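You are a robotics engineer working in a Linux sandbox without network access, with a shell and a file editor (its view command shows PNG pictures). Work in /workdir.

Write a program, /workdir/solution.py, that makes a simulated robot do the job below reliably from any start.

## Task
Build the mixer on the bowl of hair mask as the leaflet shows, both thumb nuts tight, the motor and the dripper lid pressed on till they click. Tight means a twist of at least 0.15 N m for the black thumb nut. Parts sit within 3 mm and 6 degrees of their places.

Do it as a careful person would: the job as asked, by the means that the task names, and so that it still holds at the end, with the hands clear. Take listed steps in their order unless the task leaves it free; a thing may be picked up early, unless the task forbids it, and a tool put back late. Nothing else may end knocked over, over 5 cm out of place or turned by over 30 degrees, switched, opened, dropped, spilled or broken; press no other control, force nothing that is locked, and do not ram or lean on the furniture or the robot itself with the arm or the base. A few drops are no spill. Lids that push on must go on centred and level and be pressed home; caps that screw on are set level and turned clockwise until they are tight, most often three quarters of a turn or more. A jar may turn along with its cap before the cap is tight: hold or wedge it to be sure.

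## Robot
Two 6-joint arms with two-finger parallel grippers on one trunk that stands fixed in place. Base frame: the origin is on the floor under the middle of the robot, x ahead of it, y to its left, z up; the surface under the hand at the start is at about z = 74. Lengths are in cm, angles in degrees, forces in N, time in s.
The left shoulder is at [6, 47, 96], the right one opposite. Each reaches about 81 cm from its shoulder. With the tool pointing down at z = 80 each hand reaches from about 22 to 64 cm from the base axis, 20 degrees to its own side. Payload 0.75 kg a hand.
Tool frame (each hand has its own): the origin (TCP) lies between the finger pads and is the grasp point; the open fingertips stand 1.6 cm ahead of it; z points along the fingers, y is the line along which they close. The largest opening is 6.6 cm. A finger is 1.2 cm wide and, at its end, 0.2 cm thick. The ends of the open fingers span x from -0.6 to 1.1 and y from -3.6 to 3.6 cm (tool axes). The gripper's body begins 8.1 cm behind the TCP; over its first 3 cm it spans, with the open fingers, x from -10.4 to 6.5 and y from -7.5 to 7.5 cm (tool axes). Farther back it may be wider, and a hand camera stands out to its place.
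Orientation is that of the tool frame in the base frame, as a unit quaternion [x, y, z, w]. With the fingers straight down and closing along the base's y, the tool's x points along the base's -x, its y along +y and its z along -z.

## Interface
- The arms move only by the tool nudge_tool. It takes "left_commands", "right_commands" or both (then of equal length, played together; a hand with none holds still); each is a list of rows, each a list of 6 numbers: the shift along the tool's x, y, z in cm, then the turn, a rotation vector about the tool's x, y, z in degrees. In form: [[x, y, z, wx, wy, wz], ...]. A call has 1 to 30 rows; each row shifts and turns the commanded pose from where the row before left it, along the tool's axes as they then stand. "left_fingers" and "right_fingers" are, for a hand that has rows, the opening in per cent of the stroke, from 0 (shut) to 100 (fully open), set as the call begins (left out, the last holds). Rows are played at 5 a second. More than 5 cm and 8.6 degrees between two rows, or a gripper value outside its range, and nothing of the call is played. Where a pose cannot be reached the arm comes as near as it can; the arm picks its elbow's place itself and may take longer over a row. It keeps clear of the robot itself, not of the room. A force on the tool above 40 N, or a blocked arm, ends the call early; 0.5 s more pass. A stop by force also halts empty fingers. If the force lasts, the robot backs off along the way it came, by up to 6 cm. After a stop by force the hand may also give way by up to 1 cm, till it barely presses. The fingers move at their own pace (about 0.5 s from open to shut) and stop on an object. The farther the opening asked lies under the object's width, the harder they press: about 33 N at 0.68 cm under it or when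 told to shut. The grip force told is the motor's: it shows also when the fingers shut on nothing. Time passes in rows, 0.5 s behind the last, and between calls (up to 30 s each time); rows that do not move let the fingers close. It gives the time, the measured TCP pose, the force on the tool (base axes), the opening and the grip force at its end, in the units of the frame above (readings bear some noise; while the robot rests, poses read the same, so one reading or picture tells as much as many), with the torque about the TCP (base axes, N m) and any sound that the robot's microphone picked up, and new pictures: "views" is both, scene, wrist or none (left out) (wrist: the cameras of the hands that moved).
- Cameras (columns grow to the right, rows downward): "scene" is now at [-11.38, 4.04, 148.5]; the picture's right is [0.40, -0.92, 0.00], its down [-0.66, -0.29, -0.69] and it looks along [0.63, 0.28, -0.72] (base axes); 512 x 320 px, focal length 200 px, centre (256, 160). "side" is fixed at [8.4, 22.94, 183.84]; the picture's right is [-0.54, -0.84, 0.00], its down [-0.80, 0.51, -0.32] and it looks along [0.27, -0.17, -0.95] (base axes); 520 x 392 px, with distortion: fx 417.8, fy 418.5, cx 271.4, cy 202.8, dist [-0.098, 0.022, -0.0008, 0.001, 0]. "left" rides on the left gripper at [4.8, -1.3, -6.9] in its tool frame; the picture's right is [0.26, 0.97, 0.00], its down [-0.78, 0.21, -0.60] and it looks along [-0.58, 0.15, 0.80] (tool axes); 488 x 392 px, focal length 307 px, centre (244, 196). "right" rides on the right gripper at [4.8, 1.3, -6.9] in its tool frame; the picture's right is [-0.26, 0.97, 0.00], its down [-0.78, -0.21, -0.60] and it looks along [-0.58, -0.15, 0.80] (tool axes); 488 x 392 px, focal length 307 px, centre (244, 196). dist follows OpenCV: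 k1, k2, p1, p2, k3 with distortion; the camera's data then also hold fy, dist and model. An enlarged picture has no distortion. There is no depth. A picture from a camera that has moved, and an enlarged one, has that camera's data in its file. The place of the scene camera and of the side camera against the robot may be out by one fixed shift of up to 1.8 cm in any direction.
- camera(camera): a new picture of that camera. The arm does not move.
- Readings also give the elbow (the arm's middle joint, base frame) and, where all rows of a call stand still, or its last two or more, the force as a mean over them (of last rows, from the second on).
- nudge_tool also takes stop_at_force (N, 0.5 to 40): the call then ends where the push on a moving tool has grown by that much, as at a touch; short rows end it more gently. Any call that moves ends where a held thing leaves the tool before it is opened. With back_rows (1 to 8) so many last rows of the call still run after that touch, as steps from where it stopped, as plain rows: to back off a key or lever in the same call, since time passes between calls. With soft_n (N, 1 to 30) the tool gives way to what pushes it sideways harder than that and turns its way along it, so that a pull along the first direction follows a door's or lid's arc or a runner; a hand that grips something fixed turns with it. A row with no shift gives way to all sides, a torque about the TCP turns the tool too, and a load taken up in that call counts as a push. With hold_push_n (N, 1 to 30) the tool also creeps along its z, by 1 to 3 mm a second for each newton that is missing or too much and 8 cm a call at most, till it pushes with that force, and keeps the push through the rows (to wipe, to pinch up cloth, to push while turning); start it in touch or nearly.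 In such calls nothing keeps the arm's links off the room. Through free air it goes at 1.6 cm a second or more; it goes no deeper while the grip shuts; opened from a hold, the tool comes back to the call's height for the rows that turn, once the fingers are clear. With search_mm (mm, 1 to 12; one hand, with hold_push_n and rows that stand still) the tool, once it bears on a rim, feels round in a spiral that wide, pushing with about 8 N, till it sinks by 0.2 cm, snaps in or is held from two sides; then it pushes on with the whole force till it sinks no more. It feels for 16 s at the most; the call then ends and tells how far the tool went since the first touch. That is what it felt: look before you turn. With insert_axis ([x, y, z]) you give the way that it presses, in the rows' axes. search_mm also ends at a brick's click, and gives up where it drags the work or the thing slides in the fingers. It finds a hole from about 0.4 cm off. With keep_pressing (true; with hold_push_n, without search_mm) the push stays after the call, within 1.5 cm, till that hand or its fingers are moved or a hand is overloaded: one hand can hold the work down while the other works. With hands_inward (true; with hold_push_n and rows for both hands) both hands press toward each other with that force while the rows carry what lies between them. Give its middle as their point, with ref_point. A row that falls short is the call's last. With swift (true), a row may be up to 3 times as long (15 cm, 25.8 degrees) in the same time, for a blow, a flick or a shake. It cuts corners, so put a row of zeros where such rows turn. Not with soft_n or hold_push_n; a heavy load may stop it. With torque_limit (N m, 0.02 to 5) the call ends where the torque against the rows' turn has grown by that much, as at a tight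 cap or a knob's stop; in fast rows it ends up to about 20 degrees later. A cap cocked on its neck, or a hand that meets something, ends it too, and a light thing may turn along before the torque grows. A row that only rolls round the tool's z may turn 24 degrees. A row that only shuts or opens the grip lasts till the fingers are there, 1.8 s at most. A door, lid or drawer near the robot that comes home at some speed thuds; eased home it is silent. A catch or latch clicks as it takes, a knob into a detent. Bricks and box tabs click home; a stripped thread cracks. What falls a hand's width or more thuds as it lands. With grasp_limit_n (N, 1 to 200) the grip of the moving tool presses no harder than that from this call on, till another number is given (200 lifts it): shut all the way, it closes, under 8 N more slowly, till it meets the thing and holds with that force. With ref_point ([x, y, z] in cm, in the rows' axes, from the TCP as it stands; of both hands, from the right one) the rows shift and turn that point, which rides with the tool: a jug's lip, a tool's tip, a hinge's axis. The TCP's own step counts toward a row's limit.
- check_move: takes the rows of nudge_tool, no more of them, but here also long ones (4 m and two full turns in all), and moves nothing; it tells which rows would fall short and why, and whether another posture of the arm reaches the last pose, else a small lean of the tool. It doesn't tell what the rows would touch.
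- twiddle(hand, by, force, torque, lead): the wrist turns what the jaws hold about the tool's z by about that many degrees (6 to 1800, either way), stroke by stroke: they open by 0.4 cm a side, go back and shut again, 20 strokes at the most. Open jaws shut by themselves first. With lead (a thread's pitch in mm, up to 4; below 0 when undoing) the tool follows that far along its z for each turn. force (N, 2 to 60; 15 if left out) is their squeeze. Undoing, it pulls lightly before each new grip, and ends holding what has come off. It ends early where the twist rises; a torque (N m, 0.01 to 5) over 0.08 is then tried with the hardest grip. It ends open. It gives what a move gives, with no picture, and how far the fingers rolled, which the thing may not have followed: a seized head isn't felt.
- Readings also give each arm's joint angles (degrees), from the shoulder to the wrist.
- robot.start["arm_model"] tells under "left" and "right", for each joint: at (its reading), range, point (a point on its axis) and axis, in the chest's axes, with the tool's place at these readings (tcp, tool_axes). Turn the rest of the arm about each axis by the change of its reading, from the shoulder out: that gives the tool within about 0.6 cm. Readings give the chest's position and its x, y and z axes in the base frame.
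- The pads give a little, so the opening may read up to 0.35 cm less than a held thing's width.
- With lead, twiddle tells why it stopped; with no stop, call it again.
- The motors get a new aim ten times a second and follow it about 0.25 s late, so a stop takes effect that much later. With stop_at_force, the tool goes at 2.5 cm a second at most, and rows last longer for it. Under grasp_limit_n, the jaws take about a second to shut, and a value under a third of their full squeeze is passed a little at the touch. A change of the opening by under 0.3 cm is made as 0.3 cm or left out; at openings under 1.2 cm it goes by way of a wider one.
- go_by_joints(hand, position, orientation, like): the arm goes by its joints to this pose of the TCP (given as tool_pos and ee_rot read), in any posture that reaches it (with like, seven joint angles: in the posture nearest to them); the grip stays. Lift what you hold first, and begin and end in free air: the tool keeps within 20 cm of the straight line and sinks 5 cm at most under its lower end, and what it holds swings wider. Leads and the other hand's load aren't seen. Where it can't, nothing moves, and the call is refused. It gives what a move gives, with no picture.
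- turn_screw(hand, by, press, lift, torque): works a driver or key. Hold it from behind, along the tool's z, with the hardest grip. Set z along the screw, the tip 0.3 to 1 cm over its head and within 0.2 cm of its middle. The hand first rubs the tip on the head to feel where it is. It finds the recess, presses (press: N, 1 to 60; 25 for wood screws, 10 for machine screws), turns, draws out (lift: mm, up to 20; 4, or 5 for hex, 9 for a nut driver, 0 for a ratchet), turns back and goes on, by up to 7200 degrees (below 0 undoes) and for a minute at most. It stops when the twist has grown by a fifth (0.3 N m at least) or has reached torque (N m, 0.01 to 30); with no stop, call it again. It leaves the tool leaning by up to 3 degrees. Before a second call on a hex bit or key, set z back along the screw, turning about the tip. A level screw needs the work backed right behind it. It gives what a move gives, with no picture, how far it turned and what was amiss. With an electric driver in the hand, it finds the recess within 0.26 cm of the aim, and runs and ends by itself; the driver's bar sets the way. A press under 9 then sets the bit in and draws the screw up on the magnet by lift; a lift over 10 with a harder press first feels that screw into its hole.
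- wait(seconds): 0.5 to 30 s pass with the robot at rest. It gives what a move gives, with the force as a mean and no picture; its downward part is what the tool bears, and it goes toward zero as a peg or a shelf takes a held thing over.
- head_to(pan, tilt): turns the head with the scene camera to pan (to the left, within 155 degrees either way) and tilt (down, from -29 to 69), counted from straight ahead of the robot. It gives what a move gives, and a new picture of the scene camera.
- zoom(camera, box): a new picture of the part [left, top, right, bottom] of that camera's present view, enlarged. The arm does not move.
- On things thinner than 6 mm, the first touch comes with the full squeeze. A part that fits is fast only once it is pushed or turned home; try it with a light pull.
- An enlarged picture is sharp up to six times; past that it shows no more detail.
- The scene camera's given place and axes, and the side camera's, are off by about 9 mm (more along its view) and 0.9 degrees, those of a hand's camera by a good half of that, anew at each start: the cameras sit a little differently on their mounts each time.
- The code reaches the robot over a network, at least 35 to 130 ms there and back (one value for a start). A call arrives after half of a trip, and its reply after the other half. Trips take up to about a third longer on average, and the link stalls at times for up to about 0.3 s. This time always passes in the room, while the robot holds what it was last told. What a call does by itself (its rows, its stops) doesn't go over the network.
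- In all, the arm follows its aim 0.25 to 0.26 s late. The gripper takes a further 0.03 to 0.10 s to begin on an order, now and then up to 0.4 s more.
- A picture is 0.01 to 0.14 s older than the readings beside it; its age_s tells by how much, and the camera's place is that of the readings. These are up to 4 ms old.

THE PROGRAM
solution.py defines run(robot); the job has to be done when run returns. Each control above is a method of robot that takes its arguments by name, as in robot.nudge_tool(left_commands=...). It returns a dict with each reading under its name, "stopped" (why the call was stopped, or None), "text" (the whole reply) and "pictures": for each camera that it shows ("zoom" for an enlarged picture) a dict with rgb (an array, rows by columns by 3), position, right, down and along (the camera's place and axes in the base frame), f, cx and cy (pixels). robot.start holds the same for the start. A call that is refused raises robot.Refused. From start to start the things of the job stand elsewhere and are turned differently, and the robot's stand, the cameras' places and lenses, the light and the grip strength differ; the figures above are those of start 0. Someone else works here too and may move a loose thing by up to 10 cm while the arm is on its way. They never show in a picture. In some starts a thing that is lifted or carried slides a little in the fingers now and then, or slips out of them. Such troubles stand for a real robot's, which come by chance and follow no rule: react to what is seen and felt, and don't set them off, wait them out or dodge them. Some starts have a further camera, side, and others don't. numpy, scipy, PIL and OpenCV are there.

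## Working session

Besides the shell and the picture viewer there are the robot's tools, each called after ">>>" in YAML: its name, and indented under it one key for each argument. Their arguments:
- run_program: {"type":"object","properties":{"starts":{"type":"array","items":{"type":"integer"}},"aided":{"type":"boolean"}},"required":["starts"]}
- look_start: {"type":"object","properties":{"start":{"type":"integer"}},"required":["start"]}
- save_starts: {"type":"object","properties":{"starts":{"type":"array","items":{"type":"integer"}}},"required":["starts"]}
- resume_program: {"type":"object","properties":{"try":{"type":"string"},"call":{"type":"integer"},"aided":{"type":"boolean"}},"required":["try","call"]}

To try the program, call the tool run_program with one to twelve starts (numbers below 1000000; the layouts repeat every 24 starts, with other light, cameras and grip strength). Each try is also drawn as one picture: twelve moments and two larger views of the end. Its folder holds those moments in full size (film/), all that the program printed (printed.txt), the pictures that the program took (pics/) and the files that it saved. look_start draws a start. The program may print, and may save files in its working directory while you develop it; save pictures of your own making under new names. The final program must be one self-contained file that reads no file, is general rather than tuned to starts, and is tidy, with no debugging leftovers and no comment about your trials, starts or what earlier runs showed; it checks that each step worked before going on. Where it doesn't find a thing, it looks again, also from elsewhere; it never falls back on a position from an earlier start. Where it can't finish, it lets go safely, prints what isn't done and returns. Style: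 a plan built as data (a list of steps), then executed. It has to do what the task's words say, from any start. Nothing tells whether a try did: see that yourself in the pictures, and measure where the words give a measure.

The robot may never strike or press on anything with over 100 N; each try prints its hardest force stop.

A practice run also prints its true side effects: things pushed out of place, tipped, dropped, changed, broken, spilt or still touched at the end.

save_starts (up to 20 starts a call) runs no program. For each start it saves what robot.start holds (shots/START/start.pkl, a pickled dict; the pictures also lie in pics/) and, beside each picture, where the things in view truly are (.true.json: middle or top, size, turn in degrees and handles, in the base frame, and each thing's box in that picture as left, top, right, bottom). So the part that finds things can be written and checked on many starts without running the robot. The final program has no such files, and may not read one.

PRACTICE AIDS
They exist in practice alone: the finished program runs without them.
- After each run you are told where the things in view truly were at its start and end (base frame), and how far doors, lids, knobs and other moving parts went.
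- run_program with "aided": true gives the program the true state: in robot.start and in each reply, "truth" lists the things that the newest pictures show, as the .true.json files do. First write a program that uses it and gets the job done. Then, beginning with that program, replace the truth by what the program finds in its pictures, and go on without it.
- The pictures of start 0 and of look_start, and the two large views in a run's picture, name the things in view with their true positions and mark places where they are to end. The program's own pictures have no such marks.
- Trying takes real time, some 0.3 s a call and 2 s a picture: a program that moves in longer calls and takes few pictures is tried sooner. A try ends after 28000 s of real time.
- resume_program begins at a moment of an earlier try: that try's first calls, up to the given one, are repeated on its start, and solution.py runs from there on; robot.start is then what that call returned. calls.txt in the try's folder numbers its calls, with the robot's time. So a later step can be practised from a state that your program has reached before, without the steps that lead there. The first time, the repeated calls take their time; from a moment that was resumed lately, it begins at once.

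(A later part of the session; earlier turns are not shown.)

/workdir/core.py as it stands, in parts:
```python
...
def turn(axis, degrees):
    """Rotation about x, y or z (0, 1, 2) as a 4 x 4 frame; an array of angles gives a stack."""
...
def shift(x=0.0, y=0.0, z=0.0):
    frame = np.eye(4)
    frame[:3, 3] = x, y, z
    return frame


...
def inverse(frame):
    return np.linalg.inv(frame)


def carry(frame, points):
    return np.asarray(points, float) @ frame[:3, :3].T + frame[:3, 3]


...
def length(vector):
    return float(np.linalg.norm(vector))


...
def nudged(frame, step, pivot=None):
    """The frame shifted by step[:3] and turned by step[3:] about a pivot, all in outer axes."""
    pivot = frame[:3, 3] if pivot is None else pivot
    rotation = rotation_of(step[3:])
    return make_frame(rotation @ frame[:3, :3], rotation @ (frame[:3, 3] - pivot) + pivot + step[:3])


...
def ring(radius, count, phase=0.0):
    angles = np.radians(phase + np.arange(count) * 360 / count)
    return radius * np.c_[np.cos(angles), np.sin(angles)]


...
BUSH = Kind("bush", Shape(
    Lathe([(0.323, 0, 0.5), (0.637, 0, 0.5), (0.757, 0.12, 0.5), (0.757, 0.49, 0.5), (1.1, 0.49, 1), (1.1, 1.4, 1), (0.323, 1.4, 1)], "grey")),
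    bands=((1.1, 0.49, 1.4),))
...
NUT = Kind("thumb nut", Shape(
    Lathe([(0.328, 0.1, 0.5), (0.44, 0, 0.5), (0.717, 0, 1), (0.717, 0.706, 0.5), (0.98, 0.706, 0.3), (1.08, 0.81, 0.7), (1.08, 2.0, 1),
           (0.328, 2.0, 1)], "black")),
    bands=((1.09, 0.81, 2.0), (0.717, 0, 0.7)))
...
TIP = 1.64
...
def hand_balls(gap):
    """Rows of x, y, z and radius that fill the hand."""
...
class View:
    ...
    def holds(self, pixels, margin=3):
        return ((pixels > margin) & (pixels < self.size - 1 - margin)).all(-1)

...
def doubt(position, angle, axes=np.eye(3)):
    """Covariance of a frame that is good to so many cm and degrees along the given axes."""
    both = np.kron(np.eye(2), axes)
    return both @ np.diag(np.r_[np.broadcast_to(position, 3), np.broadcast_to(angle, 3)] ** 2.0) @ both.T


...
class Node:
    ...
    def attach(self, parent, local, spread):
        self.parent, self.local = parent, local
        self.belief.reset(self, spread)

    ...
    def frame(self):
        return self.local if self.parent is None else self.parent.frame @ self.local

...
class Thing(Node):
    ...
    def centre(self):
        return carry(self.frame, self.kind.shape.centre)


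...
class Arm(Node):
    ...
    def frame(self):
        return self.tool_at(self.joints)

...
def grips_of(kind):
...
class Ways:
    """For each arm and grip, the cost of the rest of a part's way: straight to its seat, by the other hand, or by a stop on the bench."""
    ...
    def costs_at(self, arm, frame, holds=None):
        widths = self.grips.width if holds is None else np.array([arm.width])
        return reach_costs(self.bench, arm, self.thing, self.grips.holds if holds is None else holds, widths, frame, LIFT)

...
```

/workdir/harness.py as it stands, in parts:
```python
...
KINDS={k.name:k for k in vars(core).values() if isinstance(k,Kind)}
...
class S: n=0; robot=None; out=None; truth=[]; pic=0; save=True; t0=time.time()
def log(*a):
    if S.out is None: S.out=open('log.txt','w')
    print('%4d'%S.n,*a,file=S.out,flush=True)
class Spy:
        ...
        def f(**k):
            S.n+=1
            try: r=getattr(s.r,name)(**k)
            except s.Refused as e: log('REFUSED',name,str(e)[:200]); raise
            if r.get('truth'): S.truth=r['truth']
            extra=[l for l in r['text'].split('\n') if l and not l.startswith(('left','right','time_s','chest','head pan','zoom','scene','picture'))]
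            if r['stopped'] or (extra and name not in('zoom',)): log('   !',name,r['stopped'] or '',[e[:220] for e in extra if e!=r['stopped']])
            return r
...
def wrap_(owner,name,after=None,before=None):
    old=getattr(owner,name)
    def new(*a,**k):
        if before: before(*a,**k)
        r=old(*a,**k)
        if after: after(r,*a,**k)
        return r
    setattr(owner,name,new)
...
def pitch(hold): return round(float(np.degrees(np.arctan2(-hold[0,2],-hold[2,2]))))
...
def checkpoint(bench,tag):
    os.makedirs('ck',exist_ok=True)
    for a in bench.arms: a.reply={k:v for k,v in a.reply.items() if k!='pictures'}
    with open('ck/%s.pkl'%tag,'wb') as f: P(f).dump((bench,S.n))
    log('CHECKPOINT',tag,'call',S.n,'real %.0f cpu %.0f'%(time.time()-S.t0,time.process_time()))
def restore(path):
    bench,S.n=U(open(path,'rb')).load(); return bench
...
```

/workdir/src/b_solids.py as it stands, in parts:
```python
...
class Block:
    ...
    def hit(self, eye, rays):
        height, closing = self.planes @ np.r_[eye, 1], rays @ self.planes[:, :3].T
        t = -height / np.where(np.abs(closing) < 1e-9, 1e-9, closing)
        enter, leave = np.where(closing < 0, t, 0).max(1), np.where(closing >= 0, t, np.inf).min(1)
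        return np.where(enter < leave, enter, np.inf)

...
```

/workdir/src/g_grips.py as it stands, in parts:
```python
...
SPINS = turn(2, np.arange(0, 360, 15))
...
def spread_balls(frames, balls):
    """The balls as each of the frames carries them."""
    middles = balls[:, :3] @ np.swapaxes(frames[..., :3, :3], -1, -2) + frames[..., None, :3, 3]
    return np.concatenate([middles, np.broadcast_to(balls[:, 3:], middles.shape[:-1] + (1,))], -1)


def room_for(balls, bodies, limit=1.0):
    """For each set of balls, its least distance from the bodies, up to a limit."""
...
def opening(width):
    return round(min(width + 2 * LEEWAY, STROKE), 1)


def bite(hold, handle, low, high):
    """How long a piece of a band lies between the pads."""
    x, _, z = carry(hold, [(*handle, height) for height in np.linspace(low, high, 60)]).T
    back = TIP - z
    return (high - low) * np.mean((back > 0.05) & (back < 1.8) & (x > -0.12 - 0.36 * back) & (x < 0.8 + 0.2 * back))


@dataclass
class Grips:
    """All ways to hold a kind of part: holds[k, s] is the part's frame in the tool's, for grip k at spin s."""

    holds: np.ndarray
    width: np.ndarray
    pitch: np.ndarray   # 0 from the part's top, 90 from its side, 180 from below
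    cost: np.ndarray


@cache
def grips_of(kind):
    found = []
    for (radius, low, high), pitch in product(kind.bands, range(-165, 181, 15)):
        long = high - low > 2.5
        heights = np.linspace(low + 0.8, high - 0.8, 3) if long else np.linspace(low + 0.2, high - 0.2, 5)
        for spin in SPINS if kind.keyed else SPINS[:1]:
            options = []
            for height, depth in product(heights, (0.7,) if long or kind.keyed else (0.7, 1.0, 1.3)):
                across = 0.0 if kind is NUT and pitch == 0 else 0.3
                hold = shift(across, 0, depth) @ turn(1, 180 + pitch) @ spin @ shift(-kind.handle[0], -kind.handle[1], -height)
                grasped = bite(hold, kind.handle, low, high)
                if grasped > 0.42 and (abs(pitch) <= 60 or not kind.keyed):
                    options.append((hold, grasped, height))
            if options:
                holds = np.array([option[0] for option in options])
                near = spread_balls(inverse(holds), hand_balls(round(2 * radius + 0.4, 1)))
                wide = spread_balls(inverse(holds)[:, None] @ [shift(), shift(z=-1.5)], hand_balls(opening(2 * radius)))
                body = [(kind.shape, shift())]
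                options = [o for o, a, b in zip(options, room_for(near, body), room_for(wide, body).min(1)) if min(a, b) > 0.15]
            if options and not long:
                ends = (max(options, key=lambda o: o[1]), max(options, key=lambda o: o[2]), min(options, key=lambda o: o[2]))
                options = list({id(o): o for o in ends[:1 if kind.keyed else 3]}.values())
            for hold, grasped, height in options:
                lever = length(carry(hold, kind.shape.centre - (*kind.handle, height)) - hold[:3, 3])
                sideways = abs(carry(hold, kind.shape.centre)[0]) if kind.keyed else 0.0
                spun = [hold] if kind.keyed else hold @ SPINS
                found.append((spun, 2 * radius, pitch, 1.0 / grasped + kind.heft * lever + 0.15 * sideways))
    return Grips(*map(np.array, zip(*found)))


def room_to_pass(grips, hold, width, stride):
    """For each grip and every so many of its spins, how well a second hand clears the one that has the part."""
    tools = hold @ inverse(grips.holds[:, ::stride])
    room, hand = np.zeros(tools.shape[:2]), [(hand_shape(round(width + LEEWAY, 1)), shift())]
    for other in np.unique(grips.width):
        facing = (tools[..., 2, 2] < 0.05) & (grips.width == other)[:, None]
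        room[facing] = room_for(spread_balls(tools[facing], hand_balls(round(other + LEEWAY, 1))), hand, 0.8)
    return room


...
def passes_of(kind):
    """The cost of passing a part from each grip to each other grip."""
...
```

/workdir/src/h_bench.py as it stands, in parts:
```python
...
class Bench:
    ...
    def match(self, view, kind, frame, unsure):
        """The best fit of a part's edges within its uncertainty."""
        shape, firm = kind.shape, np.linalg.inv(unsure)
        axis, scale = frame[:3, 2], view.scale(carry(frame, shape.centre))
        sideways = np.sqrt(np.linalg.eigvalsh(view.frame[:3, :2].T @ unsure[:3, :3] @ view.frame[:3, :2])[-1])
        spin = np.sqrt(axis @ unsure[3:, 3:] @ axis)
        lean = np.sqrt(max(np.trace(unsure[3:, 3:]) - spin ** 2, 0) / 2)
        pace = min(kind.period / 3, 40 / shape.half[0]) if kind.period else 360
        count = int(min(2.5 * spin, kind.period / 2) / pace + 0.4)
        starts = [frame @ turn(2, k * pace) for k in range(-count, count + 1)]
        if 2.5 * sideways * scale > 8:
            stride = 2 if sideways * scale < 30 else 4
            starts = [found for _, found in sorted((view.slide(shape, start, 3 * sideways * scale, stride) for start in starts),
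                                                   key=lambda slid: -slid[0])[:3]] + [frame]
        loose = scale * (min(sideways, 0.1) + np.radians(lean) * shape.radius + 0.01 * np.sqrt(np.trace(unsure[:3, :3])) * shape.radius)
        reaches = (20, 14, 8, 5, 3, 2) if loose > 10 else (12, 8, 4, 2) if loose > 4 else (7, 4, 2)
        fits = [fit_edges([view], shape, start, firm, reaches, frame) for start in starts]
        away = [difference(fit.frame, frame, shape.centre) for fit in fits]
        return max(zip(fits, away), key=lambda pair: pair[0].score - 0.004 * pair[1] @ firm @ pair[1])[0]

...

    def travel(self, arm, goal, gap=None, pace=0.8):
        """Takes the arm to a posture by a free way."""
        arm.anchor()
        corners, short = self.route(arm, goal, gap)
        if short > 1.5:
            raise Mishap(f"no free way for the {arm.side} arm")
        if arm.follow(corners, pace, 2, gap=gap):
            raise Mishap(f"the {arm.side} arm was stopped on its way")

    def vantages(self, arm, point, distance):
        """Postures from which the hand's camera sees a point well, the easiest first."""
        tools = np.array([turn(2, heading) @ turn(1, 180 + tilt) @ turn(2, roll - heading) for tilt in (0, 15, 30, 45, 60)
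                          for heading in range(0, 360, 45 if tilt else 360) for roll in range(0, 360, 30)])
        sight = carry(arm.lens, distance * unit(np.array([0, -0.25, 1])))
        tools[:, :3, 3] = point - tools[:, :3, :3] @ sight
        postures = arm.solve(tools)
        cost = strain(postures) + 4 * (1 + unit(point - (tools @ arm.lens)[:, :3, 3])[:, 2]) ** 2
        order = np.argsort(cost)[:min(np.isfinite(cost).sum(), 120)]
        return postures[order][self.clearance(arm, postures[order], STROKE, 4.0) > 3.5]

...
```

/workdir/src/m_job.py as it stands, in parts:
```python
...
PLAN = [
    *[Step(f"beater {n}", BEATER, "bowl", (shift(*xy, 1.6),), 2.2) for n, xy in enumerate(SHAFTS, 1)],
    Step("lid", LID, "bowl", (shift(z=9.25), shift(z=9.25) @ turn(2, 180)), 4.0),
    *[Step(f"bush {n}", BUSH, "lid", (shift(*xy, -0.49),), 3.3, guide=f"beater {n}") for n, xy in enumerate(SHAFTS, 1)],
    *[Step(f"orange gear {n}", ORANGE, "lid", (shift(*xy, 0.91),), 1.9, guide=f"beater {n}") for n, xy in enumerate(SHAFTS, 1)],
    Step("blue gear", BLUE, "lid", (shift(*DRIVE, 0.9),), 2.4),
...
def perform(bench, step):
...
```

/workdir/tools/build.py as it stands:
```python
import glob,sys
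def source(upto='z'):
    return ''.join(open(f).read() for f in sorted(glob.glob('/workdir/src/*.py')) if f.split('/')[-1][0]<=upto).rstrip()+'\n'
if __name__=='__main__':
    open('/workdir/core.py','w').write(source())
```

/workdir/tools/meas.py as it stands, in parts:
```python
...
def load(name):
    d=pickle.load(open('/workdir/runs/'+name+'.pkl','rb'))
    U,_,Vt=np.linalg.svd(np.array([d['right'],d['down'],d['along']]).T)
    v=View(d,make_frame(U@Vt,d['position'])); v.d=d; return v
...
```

```bash
cd /workdir; sed -i 's|return np.where(enter < leave, enter, np.inf)|return np.where((enter > 0) \& (enter < leave), enter, np.inf)|' src/b_solids.py; sed -i 's|def travel(self, arm, goal, gap=None, pace=0.8)|def travel(self, arm, goal, gap=None, pace=1.2)|; s|cost = strain(postures) + 4 \* (1 + unit(point - (tools @ arm.lens)\[:, :3, 3\])\[:, 2\]) \*\* 2|cost = strain(postures) + 4 * (1 + unit(point - (tools @ arm.lens)[:, :3, 3])[:, 2]) ** 2 + np.abs(postures - arm.joints)[:, 3:].max(1) / 400|' src/h_bench.py; python3 tools/build.py; sed -i 's/^def log(\*a):/def log(*a):/' harness.py; cat > tools/lg.sh <<'E'
#!/bin/bash
# last run's log without routine lines
d=$(ls -d /workdir/runs/*${S:+_start$S} | tail -1); echo $d
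grep -v -e "m fingers" -e " hidden" -e "travel .*short -" ${X:+-e "$X"} $d/log.txt | cut -c1-${W:-175} | tail -n ${1:-60}
E
chmod +x tools/lg.sh
```

```text
(no output)
```

>>> run_program:
  starts: [0]
  aided: true

```text
start 0: the program ran to its end; ended at 206 s after 113 calls; force stops 0; side effects: none; picture: runs/016_start0/film.png
truly, at the start (base frame, cm): mixer bowl middle [46.6, 19.0, 78.4], turned -99.0 degrees; wire beater middle [34.2, 56.9, 80.0], turned -25.0 degrees; orange gear middle [33.9, -25.6, 75.4], turned 122.0 degrees; wire beater middle [35.0, 37.4, 80.0], turned -135.0 degrees; grey bush middle [41.6, 59.8, 75.5], turned -95.0 degrees; orange gear middle [57.9, -23.8, 75.6], turned 105.0 degrees; bowl lid middle [50.5, 39.7, 77.5], turned 78.0 degrees; blue gear middle [37.4, -6.7, 76.1], turned 91.0 degrees; gear cover middle [45.4, -6.2, 77.2], turned -92.0 degrees; oil dripper middle [57.8, 2.2, 77.1], turned 139.0 degrees; red drip pin middle [57.3, -18.1, 78.7], turned -92.0 degrees; black thumb nut middle [55.7, -14.8, 75.8], turned -109.0 degrees; black thumb nut middle [37.0, -1.3, 75.8], turned -4.0 degrees; cordless motor middle [47.2, -23.2, 77.0], turned 74.0 degrees; dripper lid middle [60.6, -12.1, 75.5], turned -97.0 degrees; parts board middle [46.5, -11.7, 77.3], turned -92.0 degrees
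truly, at the end (base frame, cm): mixer bowl middle [46.6, 19.0, 78.4], turned -99.0 degrees; wire beater middle [47.0, 21.1, 80.5], turned -69.0 degrees; orange gear middle [33.9, -25.6, 75.4], turned 122.0 degrees; wire beater middle [46.3, 16.8, 80.5], turned -158.0 degrees; grey bush middle [41.6, 59.8, 75.5], turned -95.0 degrees; orange gear middle [57.9, -23.8, 75.6], turned 105.0 degrees; bowl lid middle [50.5, 39.7, 77.5], turned 78.0 degrees; blue gear middle [37.4, -6.7, 76.1], turned 91.0 degrees; gear cover middle [45.4, -6.2, 77.2], turned -92.0 degrees; oil dripper middle [57.8, 2.2, 77.1], turned 139.0 degrees; red drip pin middle [57.3, -18.1, 78.7], turned -92.0 degrees; black thumb nut middle [55.7, -14.8, 75.8], turned -109.0 degrees; black thumb nut middle [37.0, -1.3, 75.8], turned -4.0 degrees; cordless motor middle [47.2, -23.2, 77.0], turned 74.0 degrees; dripper lid middle [60.6, -12.1, 75.5], turned -97.0 degrees; leaflet middle [76.8, 19.3, 87.3], turned -83.0 degrees
```

```bash
cd /workdir; tools/lg.sh 200 | tail -n +20 | awk 'NR<14 || NR>38'
```

```text
   9   m l lid score 0.69 seen 443 step [-0.32  0.61  0.13  2.74  0.74  3.3 ] chi 3 true [ 0.18 -0.24  0.  ] tilt 0.1/0
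  12   m l lid score 0.63 seen 179 step [-0.13  0.06 -0.3  -0.76  0.07  0.07] chi 1 true [ 0.22 -0.23 -0.  ] tilt 0.1/0
  12   m l bowl score 0.55 seen 491 step [ 0.3  -0.23 -0.03 -0.31  0.01  1.25] chi 1 true [ 0.19 -0.19 -0.01] tilt 0.2/0
  14   m l lid score 0.55 seen 445 step [ 0.1   0.14 -0.    0.19 -0.18 -0.02] chi 3 true [ 0.12 -0.17  0.  ] tilt 0.2/0
  14   m l bowl score 0.43 seen 472 step [ 0.1   0.   -0.07  0.49 -0.03 -0.08] chi 4 true [ 0.13 -0.25 -0.02] tilt 0.1/0
  16   m l lid score 0.54 seen 202 step [-0.01  0.1  -0.07  0.13 -0.04 -0.05] chi 4 true [ 0.22 -0.23  0.01] tilt 0.1/0
  16   m l bowl score 0.57 seen 602 step [-0.03  0.03  0.09 -0.17 -0.07 -0.09] chi 2 true [ 0.22 -0.23 -0.01] tilt 0.0/0
  18   m l lid score 0.62 seen 459 step [ 0.05 -0.01 -0.01  0.05 -0.1  -0.04] chi 1 true [ 0.23 -0.27  0.01] tilt 0.1/0
  21   m l bowl score 0.62 seen 484 step [ 0.09 -0.03  0.04 -0.11  0.19 -0.18] chi 7 true [ 0.23 -0.3  -0.02] tilt 0.1/0
  23   m l lid score 0.59 seen 480 step [-0.01 -0.04  0.   -0.05  0.03 -0.01] chi 3 true [ 0.24 -0.29  0.02] tilt 0.1/0
  23   m l bowl score 0.62 seen 169 step [-0.03  0.05  0.05  0.21 -0.19 -0.  ] chi 4 true [ 0.24 -0.28 -0.01] tilt 0.1/0
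  25   m l lid score 0.51 seen 345 step [ 0.02  0.07 -0.06  0.08 -0.02 -0.01] chi 0 true [ 0.25 -0.27  0.01] tilt 0.1/0
  25   m l bowl score 0.55 seen 493 step [-0.03 -0.04  0.06  0.01 -0.19 -0.1 ] chi 3 true [ 0.25 -0.25 -0.01] tilt 0.0/0
  46   m r cover score 0.69 seen 376 step [-0.08  0.02 -0.    0.13  0.04 -0.03] chi 3 true [-0.08  0.06  0.01] tilt 0.2/0
  46   m r cover score 0.74 seen 333 step [ 0.04  0.02 -0.04 -0.02  0.07  0.09] chi 1 true [-0.07  0.07  0.01] tilt 0.2/0
  46   m r cover score 0.71 seen 383 step [-0.02  0.04 -0.05 -0.02  0.06 -0.15] chi 1 true [-0.07  0.06  0.01] tilt 0.2/0
  46   m r cover score 0.76 seen 359 step [ 0.02 -0.03 -0.08 -0.02  0.   -0.02] chi 2 true [-0.08  0.07  0.01] tilt 0.2/0
  46   m r cover score 0.68 seen 348 step [ 0.    0.08 -0.05  0.01  0.19  0.07] chi 3 true [-0.07  0.08  0.01] tilt 0.2/0
  46 errors [ 1.23 -0.2  -0.41 -2.93  0.15 -4.36] [ 0.08 -0.14 -0.31 -0.09  0.43 -0.27]
  47 CHECKPOINT cal call 47 real 97 cpu 4
  49   m l bowl score 0.71 seen 516 step [-0.02 -0.    0.05 -0.05 -0.17 -0.12] chi 2 true [ 0.29 -0.23 -0.01] tilt 0.1/0
  51   m l beater score 0.44 seen 130 step [ 0.2  -0.14 -0.03  0.13 -0.14 -0.28] chi 1 true [ 0.18 -0.12 -0.  ] tilt 0.1/0
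  51 PICK left beater pitch 0 w 0.6 at [35.18 37.28 80.  ]
  53   m l beater score 0.38 seen 184 step [-0.01  0.05  0.06 -0.24 -0.07  0.1 ] chi 1 true [ 0.18 -0.07  0.01] tilt 0.2/0
  55   settle [ 0.04  0.02  0.01 -0.17 -0.1  -0.1 ]
  57   fingers left 0 -> 0.44 33.2
  59   m l beater score 0.47 seen 167 step [-0.06  0.01  0.07 -0.01 -0.27  0.29] chi 0 true [ 0.15 -0.09  0.08] tilt 0.6/0
  59 FIT left beater 1 pitch 0
  64   settle [ 0.03  0.14 -0.13  0.17  0.03  0.01]
  65   m l beater score 0.47 seen 167 step [-0.   -0.    0.01 -0.01  0.06  0.48] chi 0 true [ 0.2  -0.05  0.06] tilt 0.1/1
  66   m l bowl score 0.63 seen 244 step [-0.05  0.03  0.03 -0.08 -0.07 -0.02] chi 1 true [ 0.23 -0.17 -0.01] tilt 0.1/0
  66   m l beater score 0.49 seen 167 step [ 0.02 -0.01 -0.04  0.04  0.1   0.02] chi 1 true [ 0.22 -0.06  0.07] tilt 0.2/1
  70   settle [-0.37  0.21 -0.22  0.51  0.66 -0.06]
  71   sink to 1.83 at 1.95 aside [0. 0.] off [ 0.11 -0.04  0.    0.01 -0.15  0.21] F [-0.2, -0.6, 5.0] gap 0.44
  72   sink to 1.38 at 1.56 aside [0. 0.] off [ 0.13 -0.09  0.   -0.3  -0.42  0.12] F [0.6, -1.9, 3.7] gap 0.44
  73   sink to 0.93 at 1.02 aside [0. 0.] off [ 0.13 -0.05  0.   -0.29 -0.42 -0.  ] F [1.1, -1.2, 4.3] gap 0.44
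  74   sink to 0.48 at 0.69 aside [0. 0.] off [ 0.09 -0.05  0.   -0.19 -0.1  -0.11] F [-11.1, 8.5, 0.3] gap 0.44
  75   sink to 0.03 at 0.13 aside [0. 0.] off [ 0.11 -0.1   0.   -0.22 -0.21 -0.09] F [2.0, -0.6, 4.6] gap 0.44
  76   sink to -0.25 at -0.22 aside [0. 0.] off [ 0.11 -0.08  0.   -0.07 -0.14  0.02] F [0.5, 1.6, 5.0] gap 0.44
  78   fingers left 1.6 -> 1.55 0.1
  80   m l bowl score 0.54 seen 225 step [ 0.02  0.01  0.03 -0.03 -0.02  0.  ] chi 2 true [ 0.25 -0.16 -0.01] tilt 0.1/0
  80   m l beater score 0.45 seen 161 step [-0.08  0.06 -0.04 -0.13 -0.06  0.27] chi 0 true [ 0.22 -0.13  0.04] tilt 0.4/0
  81   m l beater score 0.48 seen 163 step [-0.03  0.02  0.01  0.    0.05  0.42] chi 4 true [ 0.2  -0.13  0.05] tilt 0.3/0
  81 CHECKPOINT beater 1 call 81 real 146 cpu 7
  83   m l bowl score 0.53 seen 486 step [-0.02 -0.02  0.04 -0.04 -0.05  0.03] chi 2 true [ 0.25 -0.17 -0.01] tilt 0.1/0
  83   m l beater score 0.55 seen 173 step [ 0.04 -0.06 -0.11  0.   -0.01 -0.14] chi 5 true [ 0.2  -0.14  0.04] tilt 0.3/0
  85   m l beater score 0.42 seen 137 step [ 0.29 -0.07 -0.08  0.06 -0.15  0.51] chi 1 true [ 0.24 -0.06 -0.01] tilt 0.1/0
  85 PICK left beater pitch 0 w 0.6 at [34.44 56.84 79.99]
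  87   m l beater score 0.43 seen 180 step [-0.04 -0.    0.07  0.   -0.12 -0.45] chi 1 true [ 0.22 -0.06  0.01] tilt 0.2/0
  89   settle [ 0.03  0.02 -0.01 -0.13  0.17  0.11]
  91   fingers left 0 -> 0.44 33.4
  93   m l beater score 0.43 seen 170 step [ 0.02  0.01  0.08  0.33  0.04 -0.55] chi 1 true [ 0.19 -0.08  0.05] tilt 0.5/0
  93 FIT left beater 2 pitch 0
  93  travel left [33. 32. 78. -1. 70. 13.] short 0.1
  96   settle [-0.04 -0.06 -0.03  0.09  0.08  0.05]
  97   m l beater score 0.43 seen 170 step [-0.01 -0.01  0.01 -0.22  0.19  0.51] chi 0 true [ 0.13 -0.03  0.07] tilt 0.2/0
  98   m l bowl score 0.44 seen 146 step [-0.01 -0.01  0.03 -0.17  0.02 -0.04] chi 1 true [ 0.23 -0.16 -0.01] tilt 0.1/0
  98   m l beater score 0.42 seen 170 step [ 0.02 -0.01 -0.02  0.    0.07  0.03] chi 1 true [ 0.13 -0.04  0.04] tilt 0.2/0
 102   settle [-0.07 -0.02 -0.21 -0.12  0.06  0.1 ]
 103   sink to 1.84 at 1.95 aside [0. 0.] off [ 0.01  0.07 -0.    0.09 -0.1  -0.25] F [-1.6, -0.2, 3.2] gap 0.44
 104   sink to 1.39 at 1.44 aside [0. 0.] off [ 0.04  0.06 -0.    0.1  -0.09  0.24] F [0.7, -0.4, 5.0] gap 0.44
 105   sink to 0.94 at 1.04 aside [0. 0.] off [ 0.06  0.04 -0.    0.12  0.01  0.13] F [1.0, -0.4, 4.6] gap 0.44
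 106   sink to 0.49 at 0.50 aside [0. 0.] off [ 0.04  0.    0.   -0.   -0.08  0.16] F [2.0, -0.7, 4.8] gap 0.44
 107   sink to 0.04 at 0.12 aside [0. 0.] off [ 0.06  0.    0.   -0.02 -0.2   0.28] F [1.6, -1.3, 4.3] gap 0.44
 108   sink to -0.25 at -0.18 aside [0. 0.] off [ 0.05  0.04 -0.    0.12 -0.11  0.18] F [0.2, -1.2, 3.9] gap 0.44
 110   fingers left 1.6 -> 1.55 0.1
 112   m l bowl score 0.47 seen 133 step [ 0.01  0.02  0.04 -0.19 -0.07  0.07] chi 3 true [ 0.25 -0.15 -0.01] tilt 0.1/0
 112   m l beater score 0.45 seen 159 step [-0.   -0.01 -0.03 -0.28 -0.19 -0.15] chi 0 true [ 0.19 -0.04  0.06] tilt 0.3/0
 113   m l beater score 0.45 seen 163 step [-0.01 -0.01  0.02  0.01  0.07  0.31] chi 1 true [ 0.18 -0.04  0.07] tilt 0.3/0
 113 CHECKPOINT beater 2 call 113 real 195 cpu 9
```

```bash
cd /workdir; cat >> harness.py <<'E'
def _before_follow(arm,path,*a,**k): S.f0=(arm.joints.copy(),arm.aim.copy(),arm.droop.copy())
def _after_follow(r,arm,path,pace=1.0,rest=1,free=True,**k):
    with open('servo.jsonl','a') as f: f.write(json.dumps(dict(n=S.n,side=arm.side,q0=S.f0[0].tolist(),a0=S.f0[1].tolist(),droop=S.f0[2].tolist(),path=np.array(path).tolist(),aim=arm.aim.tolist(),q=arm.joints.tolist(),free=free,pace=pace,rest=rest,load=arm.load.kind.name if arm.load else None,t=arm.reply['time_s'],stop=bool(r)))+'\n')
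wrap_(Arm,'follow',_after_follow,_before_follow)
E
sed -i 's/(shift(\*xy, 1.6),), 2.2)/(shift(*xy, 1.3),), 2.5)/; s/@ turn(2, 180)), 4.0)/@ turn(2, 180)), 3.8)/; s/-0.49),), 3.3/-0.49),), 3.0/; s/0.91),), 1.9/0.91),), 1.6/' src/m_job.py; python3 tools/build.py
cat > solution.py <<'E'
import sys; sys.path.insert(0,'/workdir')
from exp0 import *
def run(robot):
    robot=Spy(robot); b=restore('/workdir/runs/016_start0/ck/beater 2.pkl')
    for step in PLAN[2:9]:
        perform(b,step); checkpoint(b,step.name)
E
```

```text
(no output)
```

>>> resume_program:
  try: "016_start0"
  call: 113
  aided: true

```text
start 0: the program crashed; ended at 247 s after 34 calls; force stops 0; side effects: none; picture: runs/017_start0/film.png
truly, at the start (base frame, cm): mixer bowl middle [46.6, 19.0, 78.4], turned -99.0 degrees; wire beater middle [34.2, 56.9, 80.0], turned -25.0 degrees; orange gear middle [33.9, -25.6, 75.4], turned 122.0 degrees; wire beater middle [35.0, 37.4, 80.0], turned -135.0 degrees; grey bush middle [41.6, 59.8, 75.5], turned -95.0 degrees; orange gear middle [57.9, -23.8, 75.6], turned 105.0 degrees; bowl lid middle [50.5, 39.7, 77.5], turned 78.0 degrees; blue gear middle [37.4, -6.7, 76.1], turned 91.0 degrees; gear cover middle [45.4, -6.2, 77.2], turned -92.0 degrees; oil dripper middle [57.8, 2.2, 77.1], turned 139.0 degrees; red drip pin middle [57.3, -18.1, 78.7], turned -92.0 degrees; black thumb nut middle [55.7, -14.8, 75.8], turned -109.0 degrees; black thumb nut middle [37.0, -1.3, 75.8], turned -4.0 degrees; cordless motor middle [47.2, -23.2, 77.0], turned 74.0 degrees; dripper lid middle [60.6, -12.1, 75.5], turned -97.0 degrees; parts board middle [46.5, -11.7, 77.3], turned -92.0 degrees
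truly, at the end (base frame, cm): mixer bowl middle [46.6, 19.0, 78.4], turned -99.0 degrees; wire beater middle [47.0, 21.1, 80.5], turned -69.0 degrees; orange gear middle [33.9, -25.6, 75.4], turned 122.0 degrees; wire beater middle [46.3, 16.8, 80.5], turned -158.0 degrees; grey bush middle [41.6, 59.8, 75.5], turned -95.0 degrees; orange gear middle [57.9, -23.8, 75.6], turned 105.0 degrees; bowl lid middle [46.6, 18.9, 84.7], turned 82.0 degrees; blue gear middle [37.4, -6.7, 76.1], turned 91.0 degrees; gear cover middle [45.4, -6.2, 77.2], turned -92.0 degrees; oil dripper middle [57.8, 2.2, 77.1], turned 139.0 degrees; red drip pin middle [57.3, -18.1, 78.7], turned -92.0 degrees; black thumb nut middle [55.7, -14.8, 75.8], turned -109.0 degrees; black thumb nut middle [37.0, -1.3, 75.8], turned -4.0 degrees; cordless motor middle [47.2, -23.2, 77.0], turned 74.0 degrees; dripper lid middle [60.6, -12.1, 75.5], turned -97.0 degrees; leaflet middle [76.8, 19.3, 87.3], turned -83.0 degrees
Traceback (most recent call last):
  File "solution.py", line 6, in run
    perform(b,step); checkpoint(b,step.name)
    ~~~~~~~^^^^^^^^
  File "/workdir/core.py", line 1629, in perform
    arm, seat = bring(bench, thing, step)
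                ~~~~~^^^^^^^^^^^^^^^^^^^^
  File "/workdir/core.py", line 1612, in bring
    arm = ways.first_grip()[0]
          ~~~~~~~~~~~~~~~^^
  File "/workdir/core.py", line 1302, in first_grip
    raise Mishap(f"no way to take the {self.thing.kind.name}")
core.Mishap: no way to take the bush
```

```bash
cd /workdir; tools/lg.sh 200; ls runs/017_start0/m | tr '\n' ' '
```

```text
/workdir/runs/017_start0
 115   m l bowl score 0.51 seen 403 step [0.01 0.01 0.02 0.   0.08 0.04] chi 1 true [ 0.26 -0.14 -0.01] tilt 0.1/0
 115   m l beater score 0.50 seen 162 step [ 0.07  0.   -0.13  0.04 -0.07 -0.09] chi 2 true [ 0.19 -0.04  0.06] tilt 0.3/0
 115   m l beater score 0.53 seen 175 step [ 0.06 -0.02 -0.13 -0.02 -0.03 -0.26] chi 2 true [ 0.23 -0.11  0.01] tilt 0.3/0
 117   m l lid score 0.66 seen 446 step [ 0.   -0.01 -0.01 -0.11 -0.09 -0.04] chi 1 true [ 0.23 -0.14 -0.  ] tilt 0.1/0
 117 PICK left lid pitch 0 w 0.8 at [50.73 39.56 77.5 ]
 119   m l lid score 0.58 seen 245 step [ 0.01 -0.01  0.03  0.11  0.05 -0.07] chi 0 true [ 0.23 -0.17  0.  ] tilt 0.2/0
 121   settle [ 0.04  0.04 -0.    0.1  -0.05 -0.06]
 123   fingers left 0 -> 0.7 33.1
 125   m l lid score 0.50 seen 185 step [ 0.02  0.03  0.02 -0.29  0.1  -0.34] chi 0 true [ 0.22 -0.14 -0.  ] tilt 0.8/1
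 125 FIT left lid pitch 0
 127   settle [-0.05  0.01 -0.07  0.18  0.13 -0.25]
 128   m l lid score 0.43 seen 187 step [-0.    0.01  0.01  0.09 -0.03  0.13] chi 0 true [ 0.23 -0.12  0.01] tilt 0.2/0
 129   m l lid score 0.46 seen 163 step [-0.    0.    0.01  0.06  0.09  0.02] chi 0 true [ 0.23 -0.12  0.01] tilt 0.2/0
 130   settle [-0.03 -0.01 -0.1   0.04 -0.07 -0.05]
 131   sink to 3.55 at 3.60 aside [0. 0.] off [ 0.03 -0.07  0.    0.04 -0.07 -0.04] F [0.7, -0.9, 2.6] gap 0.7
 132   sink to 3.10 at 3.09 aside [0. 0.] off [-0.06 -0.    0.    0.05 -0.07 -0.02] F [2.0, -1.8, 2.6] gap 0.7
 133   sink to 2.64 at 2.59 aside [0. 0.] off [-0.03 -0.05  0.   -0.02  0.02 -0.07] F [1.4, -1.0, 2.9] gap 0.7
 134   sink to 2.14 at 2.15 aside [0. 0.] off [-0.04 -0.03  0.   -0.01  0.01 -0.15] F [1.4, -0.1, 2.9] gap 0.7
 135   sink to 1.69 at 1.76 aside [0. 0.] off [ 0.   -0.04  0.   -0.    0.01  0.28] F [0.7, -1.3, 3.0] gap 0.7
 136   sink to 1.24 at 1.24 aside [0. 0.] off [ 0.01 -0.02  0.    0.1   0.07  0.2 ] F [-1.1, -0.1, 2.5] gap 0.7
 137   sink to 0.79 at 0.87 aside [0. 0.] off [ 0.01 -0.07  0.   -0.09 -0.06  0.15] F [0.9, -0.5, 3.6] gap 0.7
 138   sink to 0.34 at 0.34 aside [0. 0.] off [-0.03 -0.07  0.   -0.17 -0.14  0.18] F [1.6, -0.9, 3.0] gap 0.7
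 139   sink to -0.11 at 0.14 aside [0. 0.] off [ 0.02 -0.09  0.   -0.17 -0.14  0.18] F [0.7, -1.2, 8.2] gap 0.7
 140   sink to -0.25 at 0.14 aside [0. 0.] off [ 0.03 -0.09  0.   -0.17 -0.14  0.18] F [-1.5, 1.5, 9.8] gap 0.7
 142   fingers left 1.8 -> 1.81 0.2
 144   m l lid score 0.49 seen 235 step [-0.07  0.04 -0.07 -0.11  0.1   0.26] chi 0 true [ 0.21 -0.05  0.04] tilt 0.3/0
 145   m l lid score 0.49 seen 233 step [0.02 0.01 0.   0.2  0.01 0.12] chi 2 true [ 0.22 -0.05  0.04] tilt 0.1/0
 145 CHECKPOINT lid call 145 real 219 cpu 2
 147   m l lid score 0.55 seen 435 step [-0.01 -0.01 -0.06 -0.02  0.13  0.01] chi 1 true [ 0.21 -0.05  0.04] tilt 0.1/0
 147   m l beater score 0.58 seen 48 step [ 0.02 -0.02 -0.   -0.    0.04 -0.03] chi 0 true [ 0.19 -0.04  0.05] tilt 0.3/0
 147   m l beater score 0.50 seen 52 step [-0.02 -0.02 -0.07 -0.02  0.07 -0.19] chi 1 true [ 0.21 -0.12  0.01] tilt 0.3/0
0115_beater.jpg 0115_bowl.jpg 0117_lid.jpg 0119_lid.jpg 0125_lid.jpg 0128_lid.jpg 0129_lid.jpg 0144_lid.jpg 0145_lid.jpg 0147_beater.jpg 0147_lid.jpg 
```

```bash
cd /workdir; sed -i 's/shift(z=9.25), shift(z=9.25)/shift(z=9.3), shift(z=9.3)/' src/m_job.py; python3 tools/build.py; python3 - <<'E'
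from harness import *
b=restore('runs/017_start0/ck/lid.pkl')
for th in [t for t in b.things if t.kind is BUSH]:
    t=time.time(); w=Ways(b,th,PLAN[3]); print(th.centre,time.time()-t,{a.side:(np.isfinite(w.rest[a]).sum(),w.rest[a].min()) for a in b.arms})
    print([(p,round(c,1)) for p,c in zip(w.grips.pitch.tolist(),w.rest[b.left].tolist()) if c<99])
    c=w.costs_at(b.left,th.frame).min(1); print([(p,round(c,1)) for p,c in zip(w.grips.pitch.tolist(),c.tolist()) if c<99])
g=grips_of(BUSH)
for h,p,c in zip(g.holds[:,0],g.pitch,g.cost):
    if abs(p)<=30: print(p,c.round(2),h[:3,3].round(2), carry(inverse(h),[(-.155,0,TIP),(.837,0,TIP)])[:,2])
E
```

```text
[41.6 59.8 75.5] 0.25374650955200195 {'left': (np.int64(0), np.float64(inf)), 'right': (np.int64(0), np.float64(inf))}
[]
[(-45, 1.3), (-30, 1.7), (-15, 1.6), (0, 1.1), (15, 1.8), (30, 2.2), (45, 1.8), (60, 1.3)]
[27.8 43.2 74.9] 0.19145655632019043 {'left': (np.int64(0), np.float64(inf)), 'right': (np.int64(0), np.float64(inf))}
[]
[(-45, 1.9), (-30, 1.9), (-15, 1.1), (0, 2.1), (15, 3.2)]
-30 1.1 [-0.04  0.    1.3 ] [-0.35  0.14]
-30 1.1 [-0.3   0.    1.74] [0.16 0.65]
-15 1.1 [0.12 0.   1.37] [-0.34 -0.08]
-15 1.1 [-0.01  0.    1.86] [0.17 0.43]
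0 1.1 [0.3  0.   1.39] [-0.25 -0.25]
0 1.1 [0.3 0.  1.9] [0.26 0.26]
15 1.1 [0.48 0.   1.37] [-0.1  -0.36]
15 1.1 [0.61 0.   1.86] [0.41 0.15]
30 1.1 [0.64 0.   1.3 ] [ 0.1  -0.39]
30 1.1 [0.9  0.   1.74] [0.61 0.12]
```

```bash
cd /workdir; python3 - <<'E'
p='/workdir/src/g_grips.py'; s=open(p).read()
a=s.index('def bite'); b=s.index('@dataclass\nclass Grips')
s=s[:a]+'''def bite(holds, handle, low, high):
    """How long a piece of a band lies between the pads."""
    x, _, z, _ = np.moveaxis(spread_balls(holds, np.array([(*handle, height, 0) for height in np.linspace(low, high, 60)])), -1, 0)
    back = TIP - z
    return (high - low) * np.mean((back > 0.05) & (back < 1.8) & (x > -0.12 - 0.36 * back) & (x < 0.8 + 0.2 * back), -1)


'''+s[b:]
a=s.index('@cache\ndef grips_of'); b=s.index('def room_to_pass')
s=s[:a]+'''def holds_on(kind, band, pitch, spin):
    """A few good holds on one band of a part at one pitch, each with the length that it grasps."""
    radius, low, high = band
    long = high - low > 2.5
    heights = np.linspace(low + 0.8, high - 0.8, 3) if long else np.linspace(low + 0.2, high - 0.2, 5)
    across = 0.0 if kind is NUT and pitch == 0 else 0.3
    holds = np.array([shift(across, 0, depth) @ turn(1, 180 + pitch) @ spin @ shift(-kind.handle[0], -kind.handle[1], -height)
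                      for height in heights for depth in ((0.7,) if long or kind.keyed else (0.7, 0.9, 1.1, 1.3))])
    grasped, body = bite(holds, kind.handle, low, high), [(kind.shape, shift())]
    shut = spread_balls(inverse(holds), hand_balls(round(2 * radius + 0.4, 1)))
    wide = spread_balls(inverse(holds)[:, None] @ [shift(), shift(z=-1.5)], hand_balls(opening(2 * radius)))
    good = (grasped > 0.42) & (room_for(shut, body) > 0.15) & (room_for(wide, body).min(1) > 0.15)
    holds, grasped = holds[good], grasped[good]
    if long or not good.any():
        return zip(holds, grasped)
    tips = (inverse(holds) @ (0.35, 0, TIP, 1))[:, 2]
    shallow = tips * np.cos(np.radians(pitch))
    best = [(grasped + 0.01 * shallow).argmax(), (np.minimum(grasped, 0.6) + 0.1 * shallow).argmax(), tips.argmax(), tips.argmin()]
    best = list(set(best[:1 if kind.keyed else 4 if 45 < abs(pitch) < 135 else 2] + [shallow.argmax()] * (not kind.keyed)))
    return zip(holds[best], grasped[best])


@cache
def grips_of(kind):
    found = []
    pitches, spins = (range(-60, 61, 15), SPINS) if kind.keyed else (range(-165, 181, 15), SPINS[:1])
    for band, pitch, spin in product(kind.bands, pitches, spins):
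        for hold, grasped in holds_on(kind, band, pitch, spin):
            lever = carry(hold, kind.shape.centre) - (0.3, 0, 0.7)
            cost = 1.0 / grasped + kind.heft * length(lever) + 0.15 * abs(lever[0]) * kind.keyed
            found.append(([hold] if kind.keyed else hold @ SPINS, 2 * band[0], cost))
    return Grips(*map(np.array, zip(*found)))


'''+s[b:]
s=s.replace("    pitch: np.ndarray   # 0 from the part's top, 90 from its side, 180 from below\n","")
open(p,'w').write(s)
E
python3 tools/build.py; python3 - <<'E'
from harness import *
for k in KINDS.values():
    if k.bands: t=time.time(); print(k.name,len(grips_of(k).cost),np.isfinite(passes_of(k)).sum(),round(time.time()-t,1),end='; ')
b=restore('runs/017_start0/ck/lid.pkl')
for th in [t for t in b.things if t.kind is BUSH]:
    t=time.time(); w=Ways(b,th,PLAN[3]); print(th.centre,time.time()-t,{a.side:(np.isfinite(w.rest[a]).sum(),w.rest[a].min()) for a in b.arms})
    P_=[pitch(h) for h in w.grips.holds[:,0]]
    print([(p,round(c,1)) for p,c in zip(P_,(w.grips.cost+w.rest[b.left]).tolist()) if c<99])
    c=w.costs_at(b.left,th.frame).min(1); print([(p,round(c,1)) for p,c in zip(P_,c.tolist()) if c<99])
E
cat > solution.py <<'E'
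import sys; sys.path.insert(0,'/workdir')
from exp0 import *
def run(robot):
    robot=Spy(robot); b=restore('/workdir/runs/017_start0/ck/lid.pkl')
    for t in b.things:
        if t.kind is BUSH and t.centre[0]<30: t.attach(None,t.frame,doubt(.5,30))
    for step in PLAN[3:9]:
        perform(b,step); checkpoint(b,step.name)
E
```

```text
beater 55 225 0.5; lid 206 0 0.4; bush 67 1498 0.8; orange gear 67 2012 0.9; blue gear 103 5016 1.5; cover 212 0 0.2; thumb nut 69 1625 0.8; motor 64 2355 0.5; dripper 98 4745 1.2; dripper lid 68 1904 0.7; drip pin 112 4732 1.8; [41.6 59.8 75.5] 0.34952807426452637 {'left': (np.int64(12), np.float64(0.8003225187904751)), 'right': (np.int64(0), np.float64(inf))}
[(-60, 4.3), (-45, 4.0), (-30, 3.5), (-15, 3.1), (-15, 3.6), (0, 2.9), (0, 2.8), (15, 3.2), (15, 3.9), (30, 3.9), (45, 4.8), (75, 5.6)]
[(-45, 0.5), (-45, 0.8), (-30, 0.9), (-30, 0.4), (-30, 0.5), (-15, 0.8), (-15, 0.4), (-15, 0.5), (0, 0.7), (0, 0.3), (0, 0.4), (15, 0.9), (15, 0.5), (15, 0.6), (30, 1.1), (30, 0.6), (30, 0.7), (45, 0.7), (45, 1.1), (60, 0.8), (60, 1.1)]
[27.8 43.2 74.9] 0.3425323963165283 {'left': (np.int64(12), np.float64(0.8003225187904751)), 'right': (np.int64(0), np.float64(inf))}
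[(-60, 4.3), (-45, 4.0), (-30, 3.5), (-15, 3.1), (-15, 3.6), (0, 2.9), (0, 2.8), (15, 3.2), (15, 3.9), (30, 3.9), (45, 4.8), (75, 5.6)]
[(-75, 2.8), (-45, 1.0), (-45, 2.0), (-30, 1.0), (-30, 0.9), (-30, 0.9), (-15, 1.1), (-15, 0.7), (-15, 0.9), (0, 1.8), (0, 1.4), (0, 1.4), (15, 3.1), (15, 2.1), (15, 3.1), (30, 4.7), (30, 3.5), (45, 4.1)]
```

```bash
cd /workdir; python3 - <<'E'
p='/workdir/src/h_bench.py'; s=open(p).read()
s=s.replace('''        if 2.5 * sideways * scale > 8:
''','''        if lean > 8:
            leans = np.vstack([np.zeros((1, 2))] + [ring(15 * k, 6 * k) for k in range(1, int(lean / 7.5) + 1)])
            starts = [nudged(start, np.r_[0, 0, 0, frame[:3, :2] @ way], carry(frame, shape.centre)) for start in starts for way in leans]
        if 2.5 * sideways * scale > 8 or len(starts) > 5:
''')
s=s.replace("np.radians(lean) * shape.radius","np.radians(min(lean, 6)) * shape.radius")
open(p,'w').write(s)
E
python3 tools/build.py
```

```text
(no output)
```

>>> resume_program:
  try: "017_start0"
  call: 145
  aided: true

```text
start 0: the program crashed; ended at 254 s after 6 calls; force stops 0; side effects: none; picture: runs/018_start0/film.png
truly, at the start (base frame, cm): mixer bowl middle [46.6, 19.0, 78.4], turned -99.0 degrees; wire beater middle [34.2, 56.9, 80.0], turned -25.0 degrees; orange gear middle [33.9, -25.6, 75.4], turned 122.0 degrees; wire beater middle [35.0, 37.4, 80.0], turned -135.0 degrees; grey bush middle [41.6, 59.8, 75.5], turned -95.0 degrees; orange gear middle [57.9, -23.8, 75.6], turned 105.0 degrees; bowl lid middle [50.5, 39.7, 77.5], turned 78.0 degrees; blue gear middle [37.4, -6.7, 76.1], turned 91.0 degrees; gear cover middle [45.4, -6.2, 77.2], turned -92.0 degrees; oil dripper middle [57.8, 2.2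, 77.1], turned 139.0 degrees; red drip pin middle [57.3, -18.1, 78.7], turned -92.0 degrees; black thumb nut middle [55.7, -14.8, 75.8], turned -109.0 degrees; black thumb nut middle [37.0, -1.3, 75.8], turned -4.0 degrees; cordless motor middle [47.2, -23.2, 77.0], turned 74.0 degrees; dripper lid middle [60.6, -12.1, 75.5], turned -97.0 degrees; parts board middle [46.5, -11.7, 77.3], turned -92.0 degrees
truly, at the end (base frame, cm): mixer bowl middle [46.6, 18.9, 78.4], turned -99.0 degrees; wire beater middle [47.0, 21.1, 80.5], turned -69.0 degrees; orange gear middle [33.9, -25.6, 75.4], turned 122.0 degrees; wire beater middle [46.3, 16.8, 80.5], turned -158.0 degrees; grey bush middle [41.6, 59.8, 75.5], turned -95.0 degrees; orange gear middle [57.9, -23.8, 75.6], turned 105.0 degrees; bowl lid middle [46.8, 18.8, 84.7], turned 82.0 degrees; blue gear middle [37.4, -6.7, 76.1], turned 91.0 degrees; gear cover middle [45.4, -6.2, 77.2], turned -92.0 degrees; oil dripper middle [57.8, 2.2, 77.1], turned 139.0 degrees; red drip pin middle [57.3, -18.1, 78.7], turned -92.0 degrees; black thumb nut middle [55.7, -14.8, 75.8], turned -109.0 degrees; black thumb nut middle [37.0, -1.3, 75.8], turned -4.0 degrees; cordless motor middle [47.2, -23.2, 77.0], turned 74.0 degrees; dripper lid middle [60.6, -12.1, 75.5], turned -97.0 degrees; leaflet middle [76.8, 19.3, 87.3], turned -83.0 degrees
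Traceback (most recent call last):
  File "solution.py", line 8, in run
    perform(b,step); checkpoint(b,step.name)
    ~~~~~~~^^^^^^^^
  File "/workdir/core.py", line 1633, in perform
    inspect(bench, bench.left, base)
    ~~~~~~~^^^^^^^^^^^^^^^^^^^^^^^^^
  File "/workdir/core.py", line 1415, in inspect
    raise Lost(thing)
core.Lost: <core.Thing object at 0x7f825e7638a0>
```

```bash
cd /workdir; head -3 runs/017_start0/calls.txt; tail -4 runs/017_start0/calls.txt; tail -3 runs/016_start0/calls.txt; echo; head -3 runs/018_start0/calls.txt; tail -8 runs/018_start0/calls.txt; cat runs/018_start0/log.txt | cut -c1-200
```

```text
1 0.8 s go_by_joints
2 4.7 s nudge_tool
3 5.5 s go_by_joints
144 244.7 s zoom
145 245.0 s zoom
146 246.9 s nudge_tool
147 246.9 s zoom
111 205.2 s nudge_tool
112 205.2 s zoom
113 205.5 s zoom

1 0.8 s go_by_joints
2 4.7 s nudge_tool
3 5.5 s go_by_joints
144 244.7 s zoom
145 245.0 s zoom
146 246.8 s nudge_tool
147 246.9 s zoom
148 249.9 s nudge_tool
149 250.0 s zoom
150 254.0 s nudge_tool
151 254.1 s zoom
 145  travel left [ 31.  21.  71.  -2.  89. -56.] short -0.2
 147   m FAIL l lid score 0.55 seen 445 step [ 0.19 -0.11 -0.07 -0.16  0.01 -0.01] chi 89 true [0.02 0.05 0.04] tilt 0.1/0
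 147  travel left [  41.   28.   60.  -16.   92. -107.] short -0.5
 149   m FAIL l lid score 0.54 seen 441 step [ 0.2  -0.13 -0.03  0.02  0.06  0.07] chi 69 true [0.02 0.05 0.04] tilt 0.1/0
 149  travel left [ 46.  17.  80. -17.  85.  -9.] short -0.5
 151   m FAIL l lid score 0.48 seen 463 step [ 0.17 -0.11 -0.06 -0.08 -0.1  -0.11] chi 61 true [0.02 0.05 0.04] tilt 0.1/0
```

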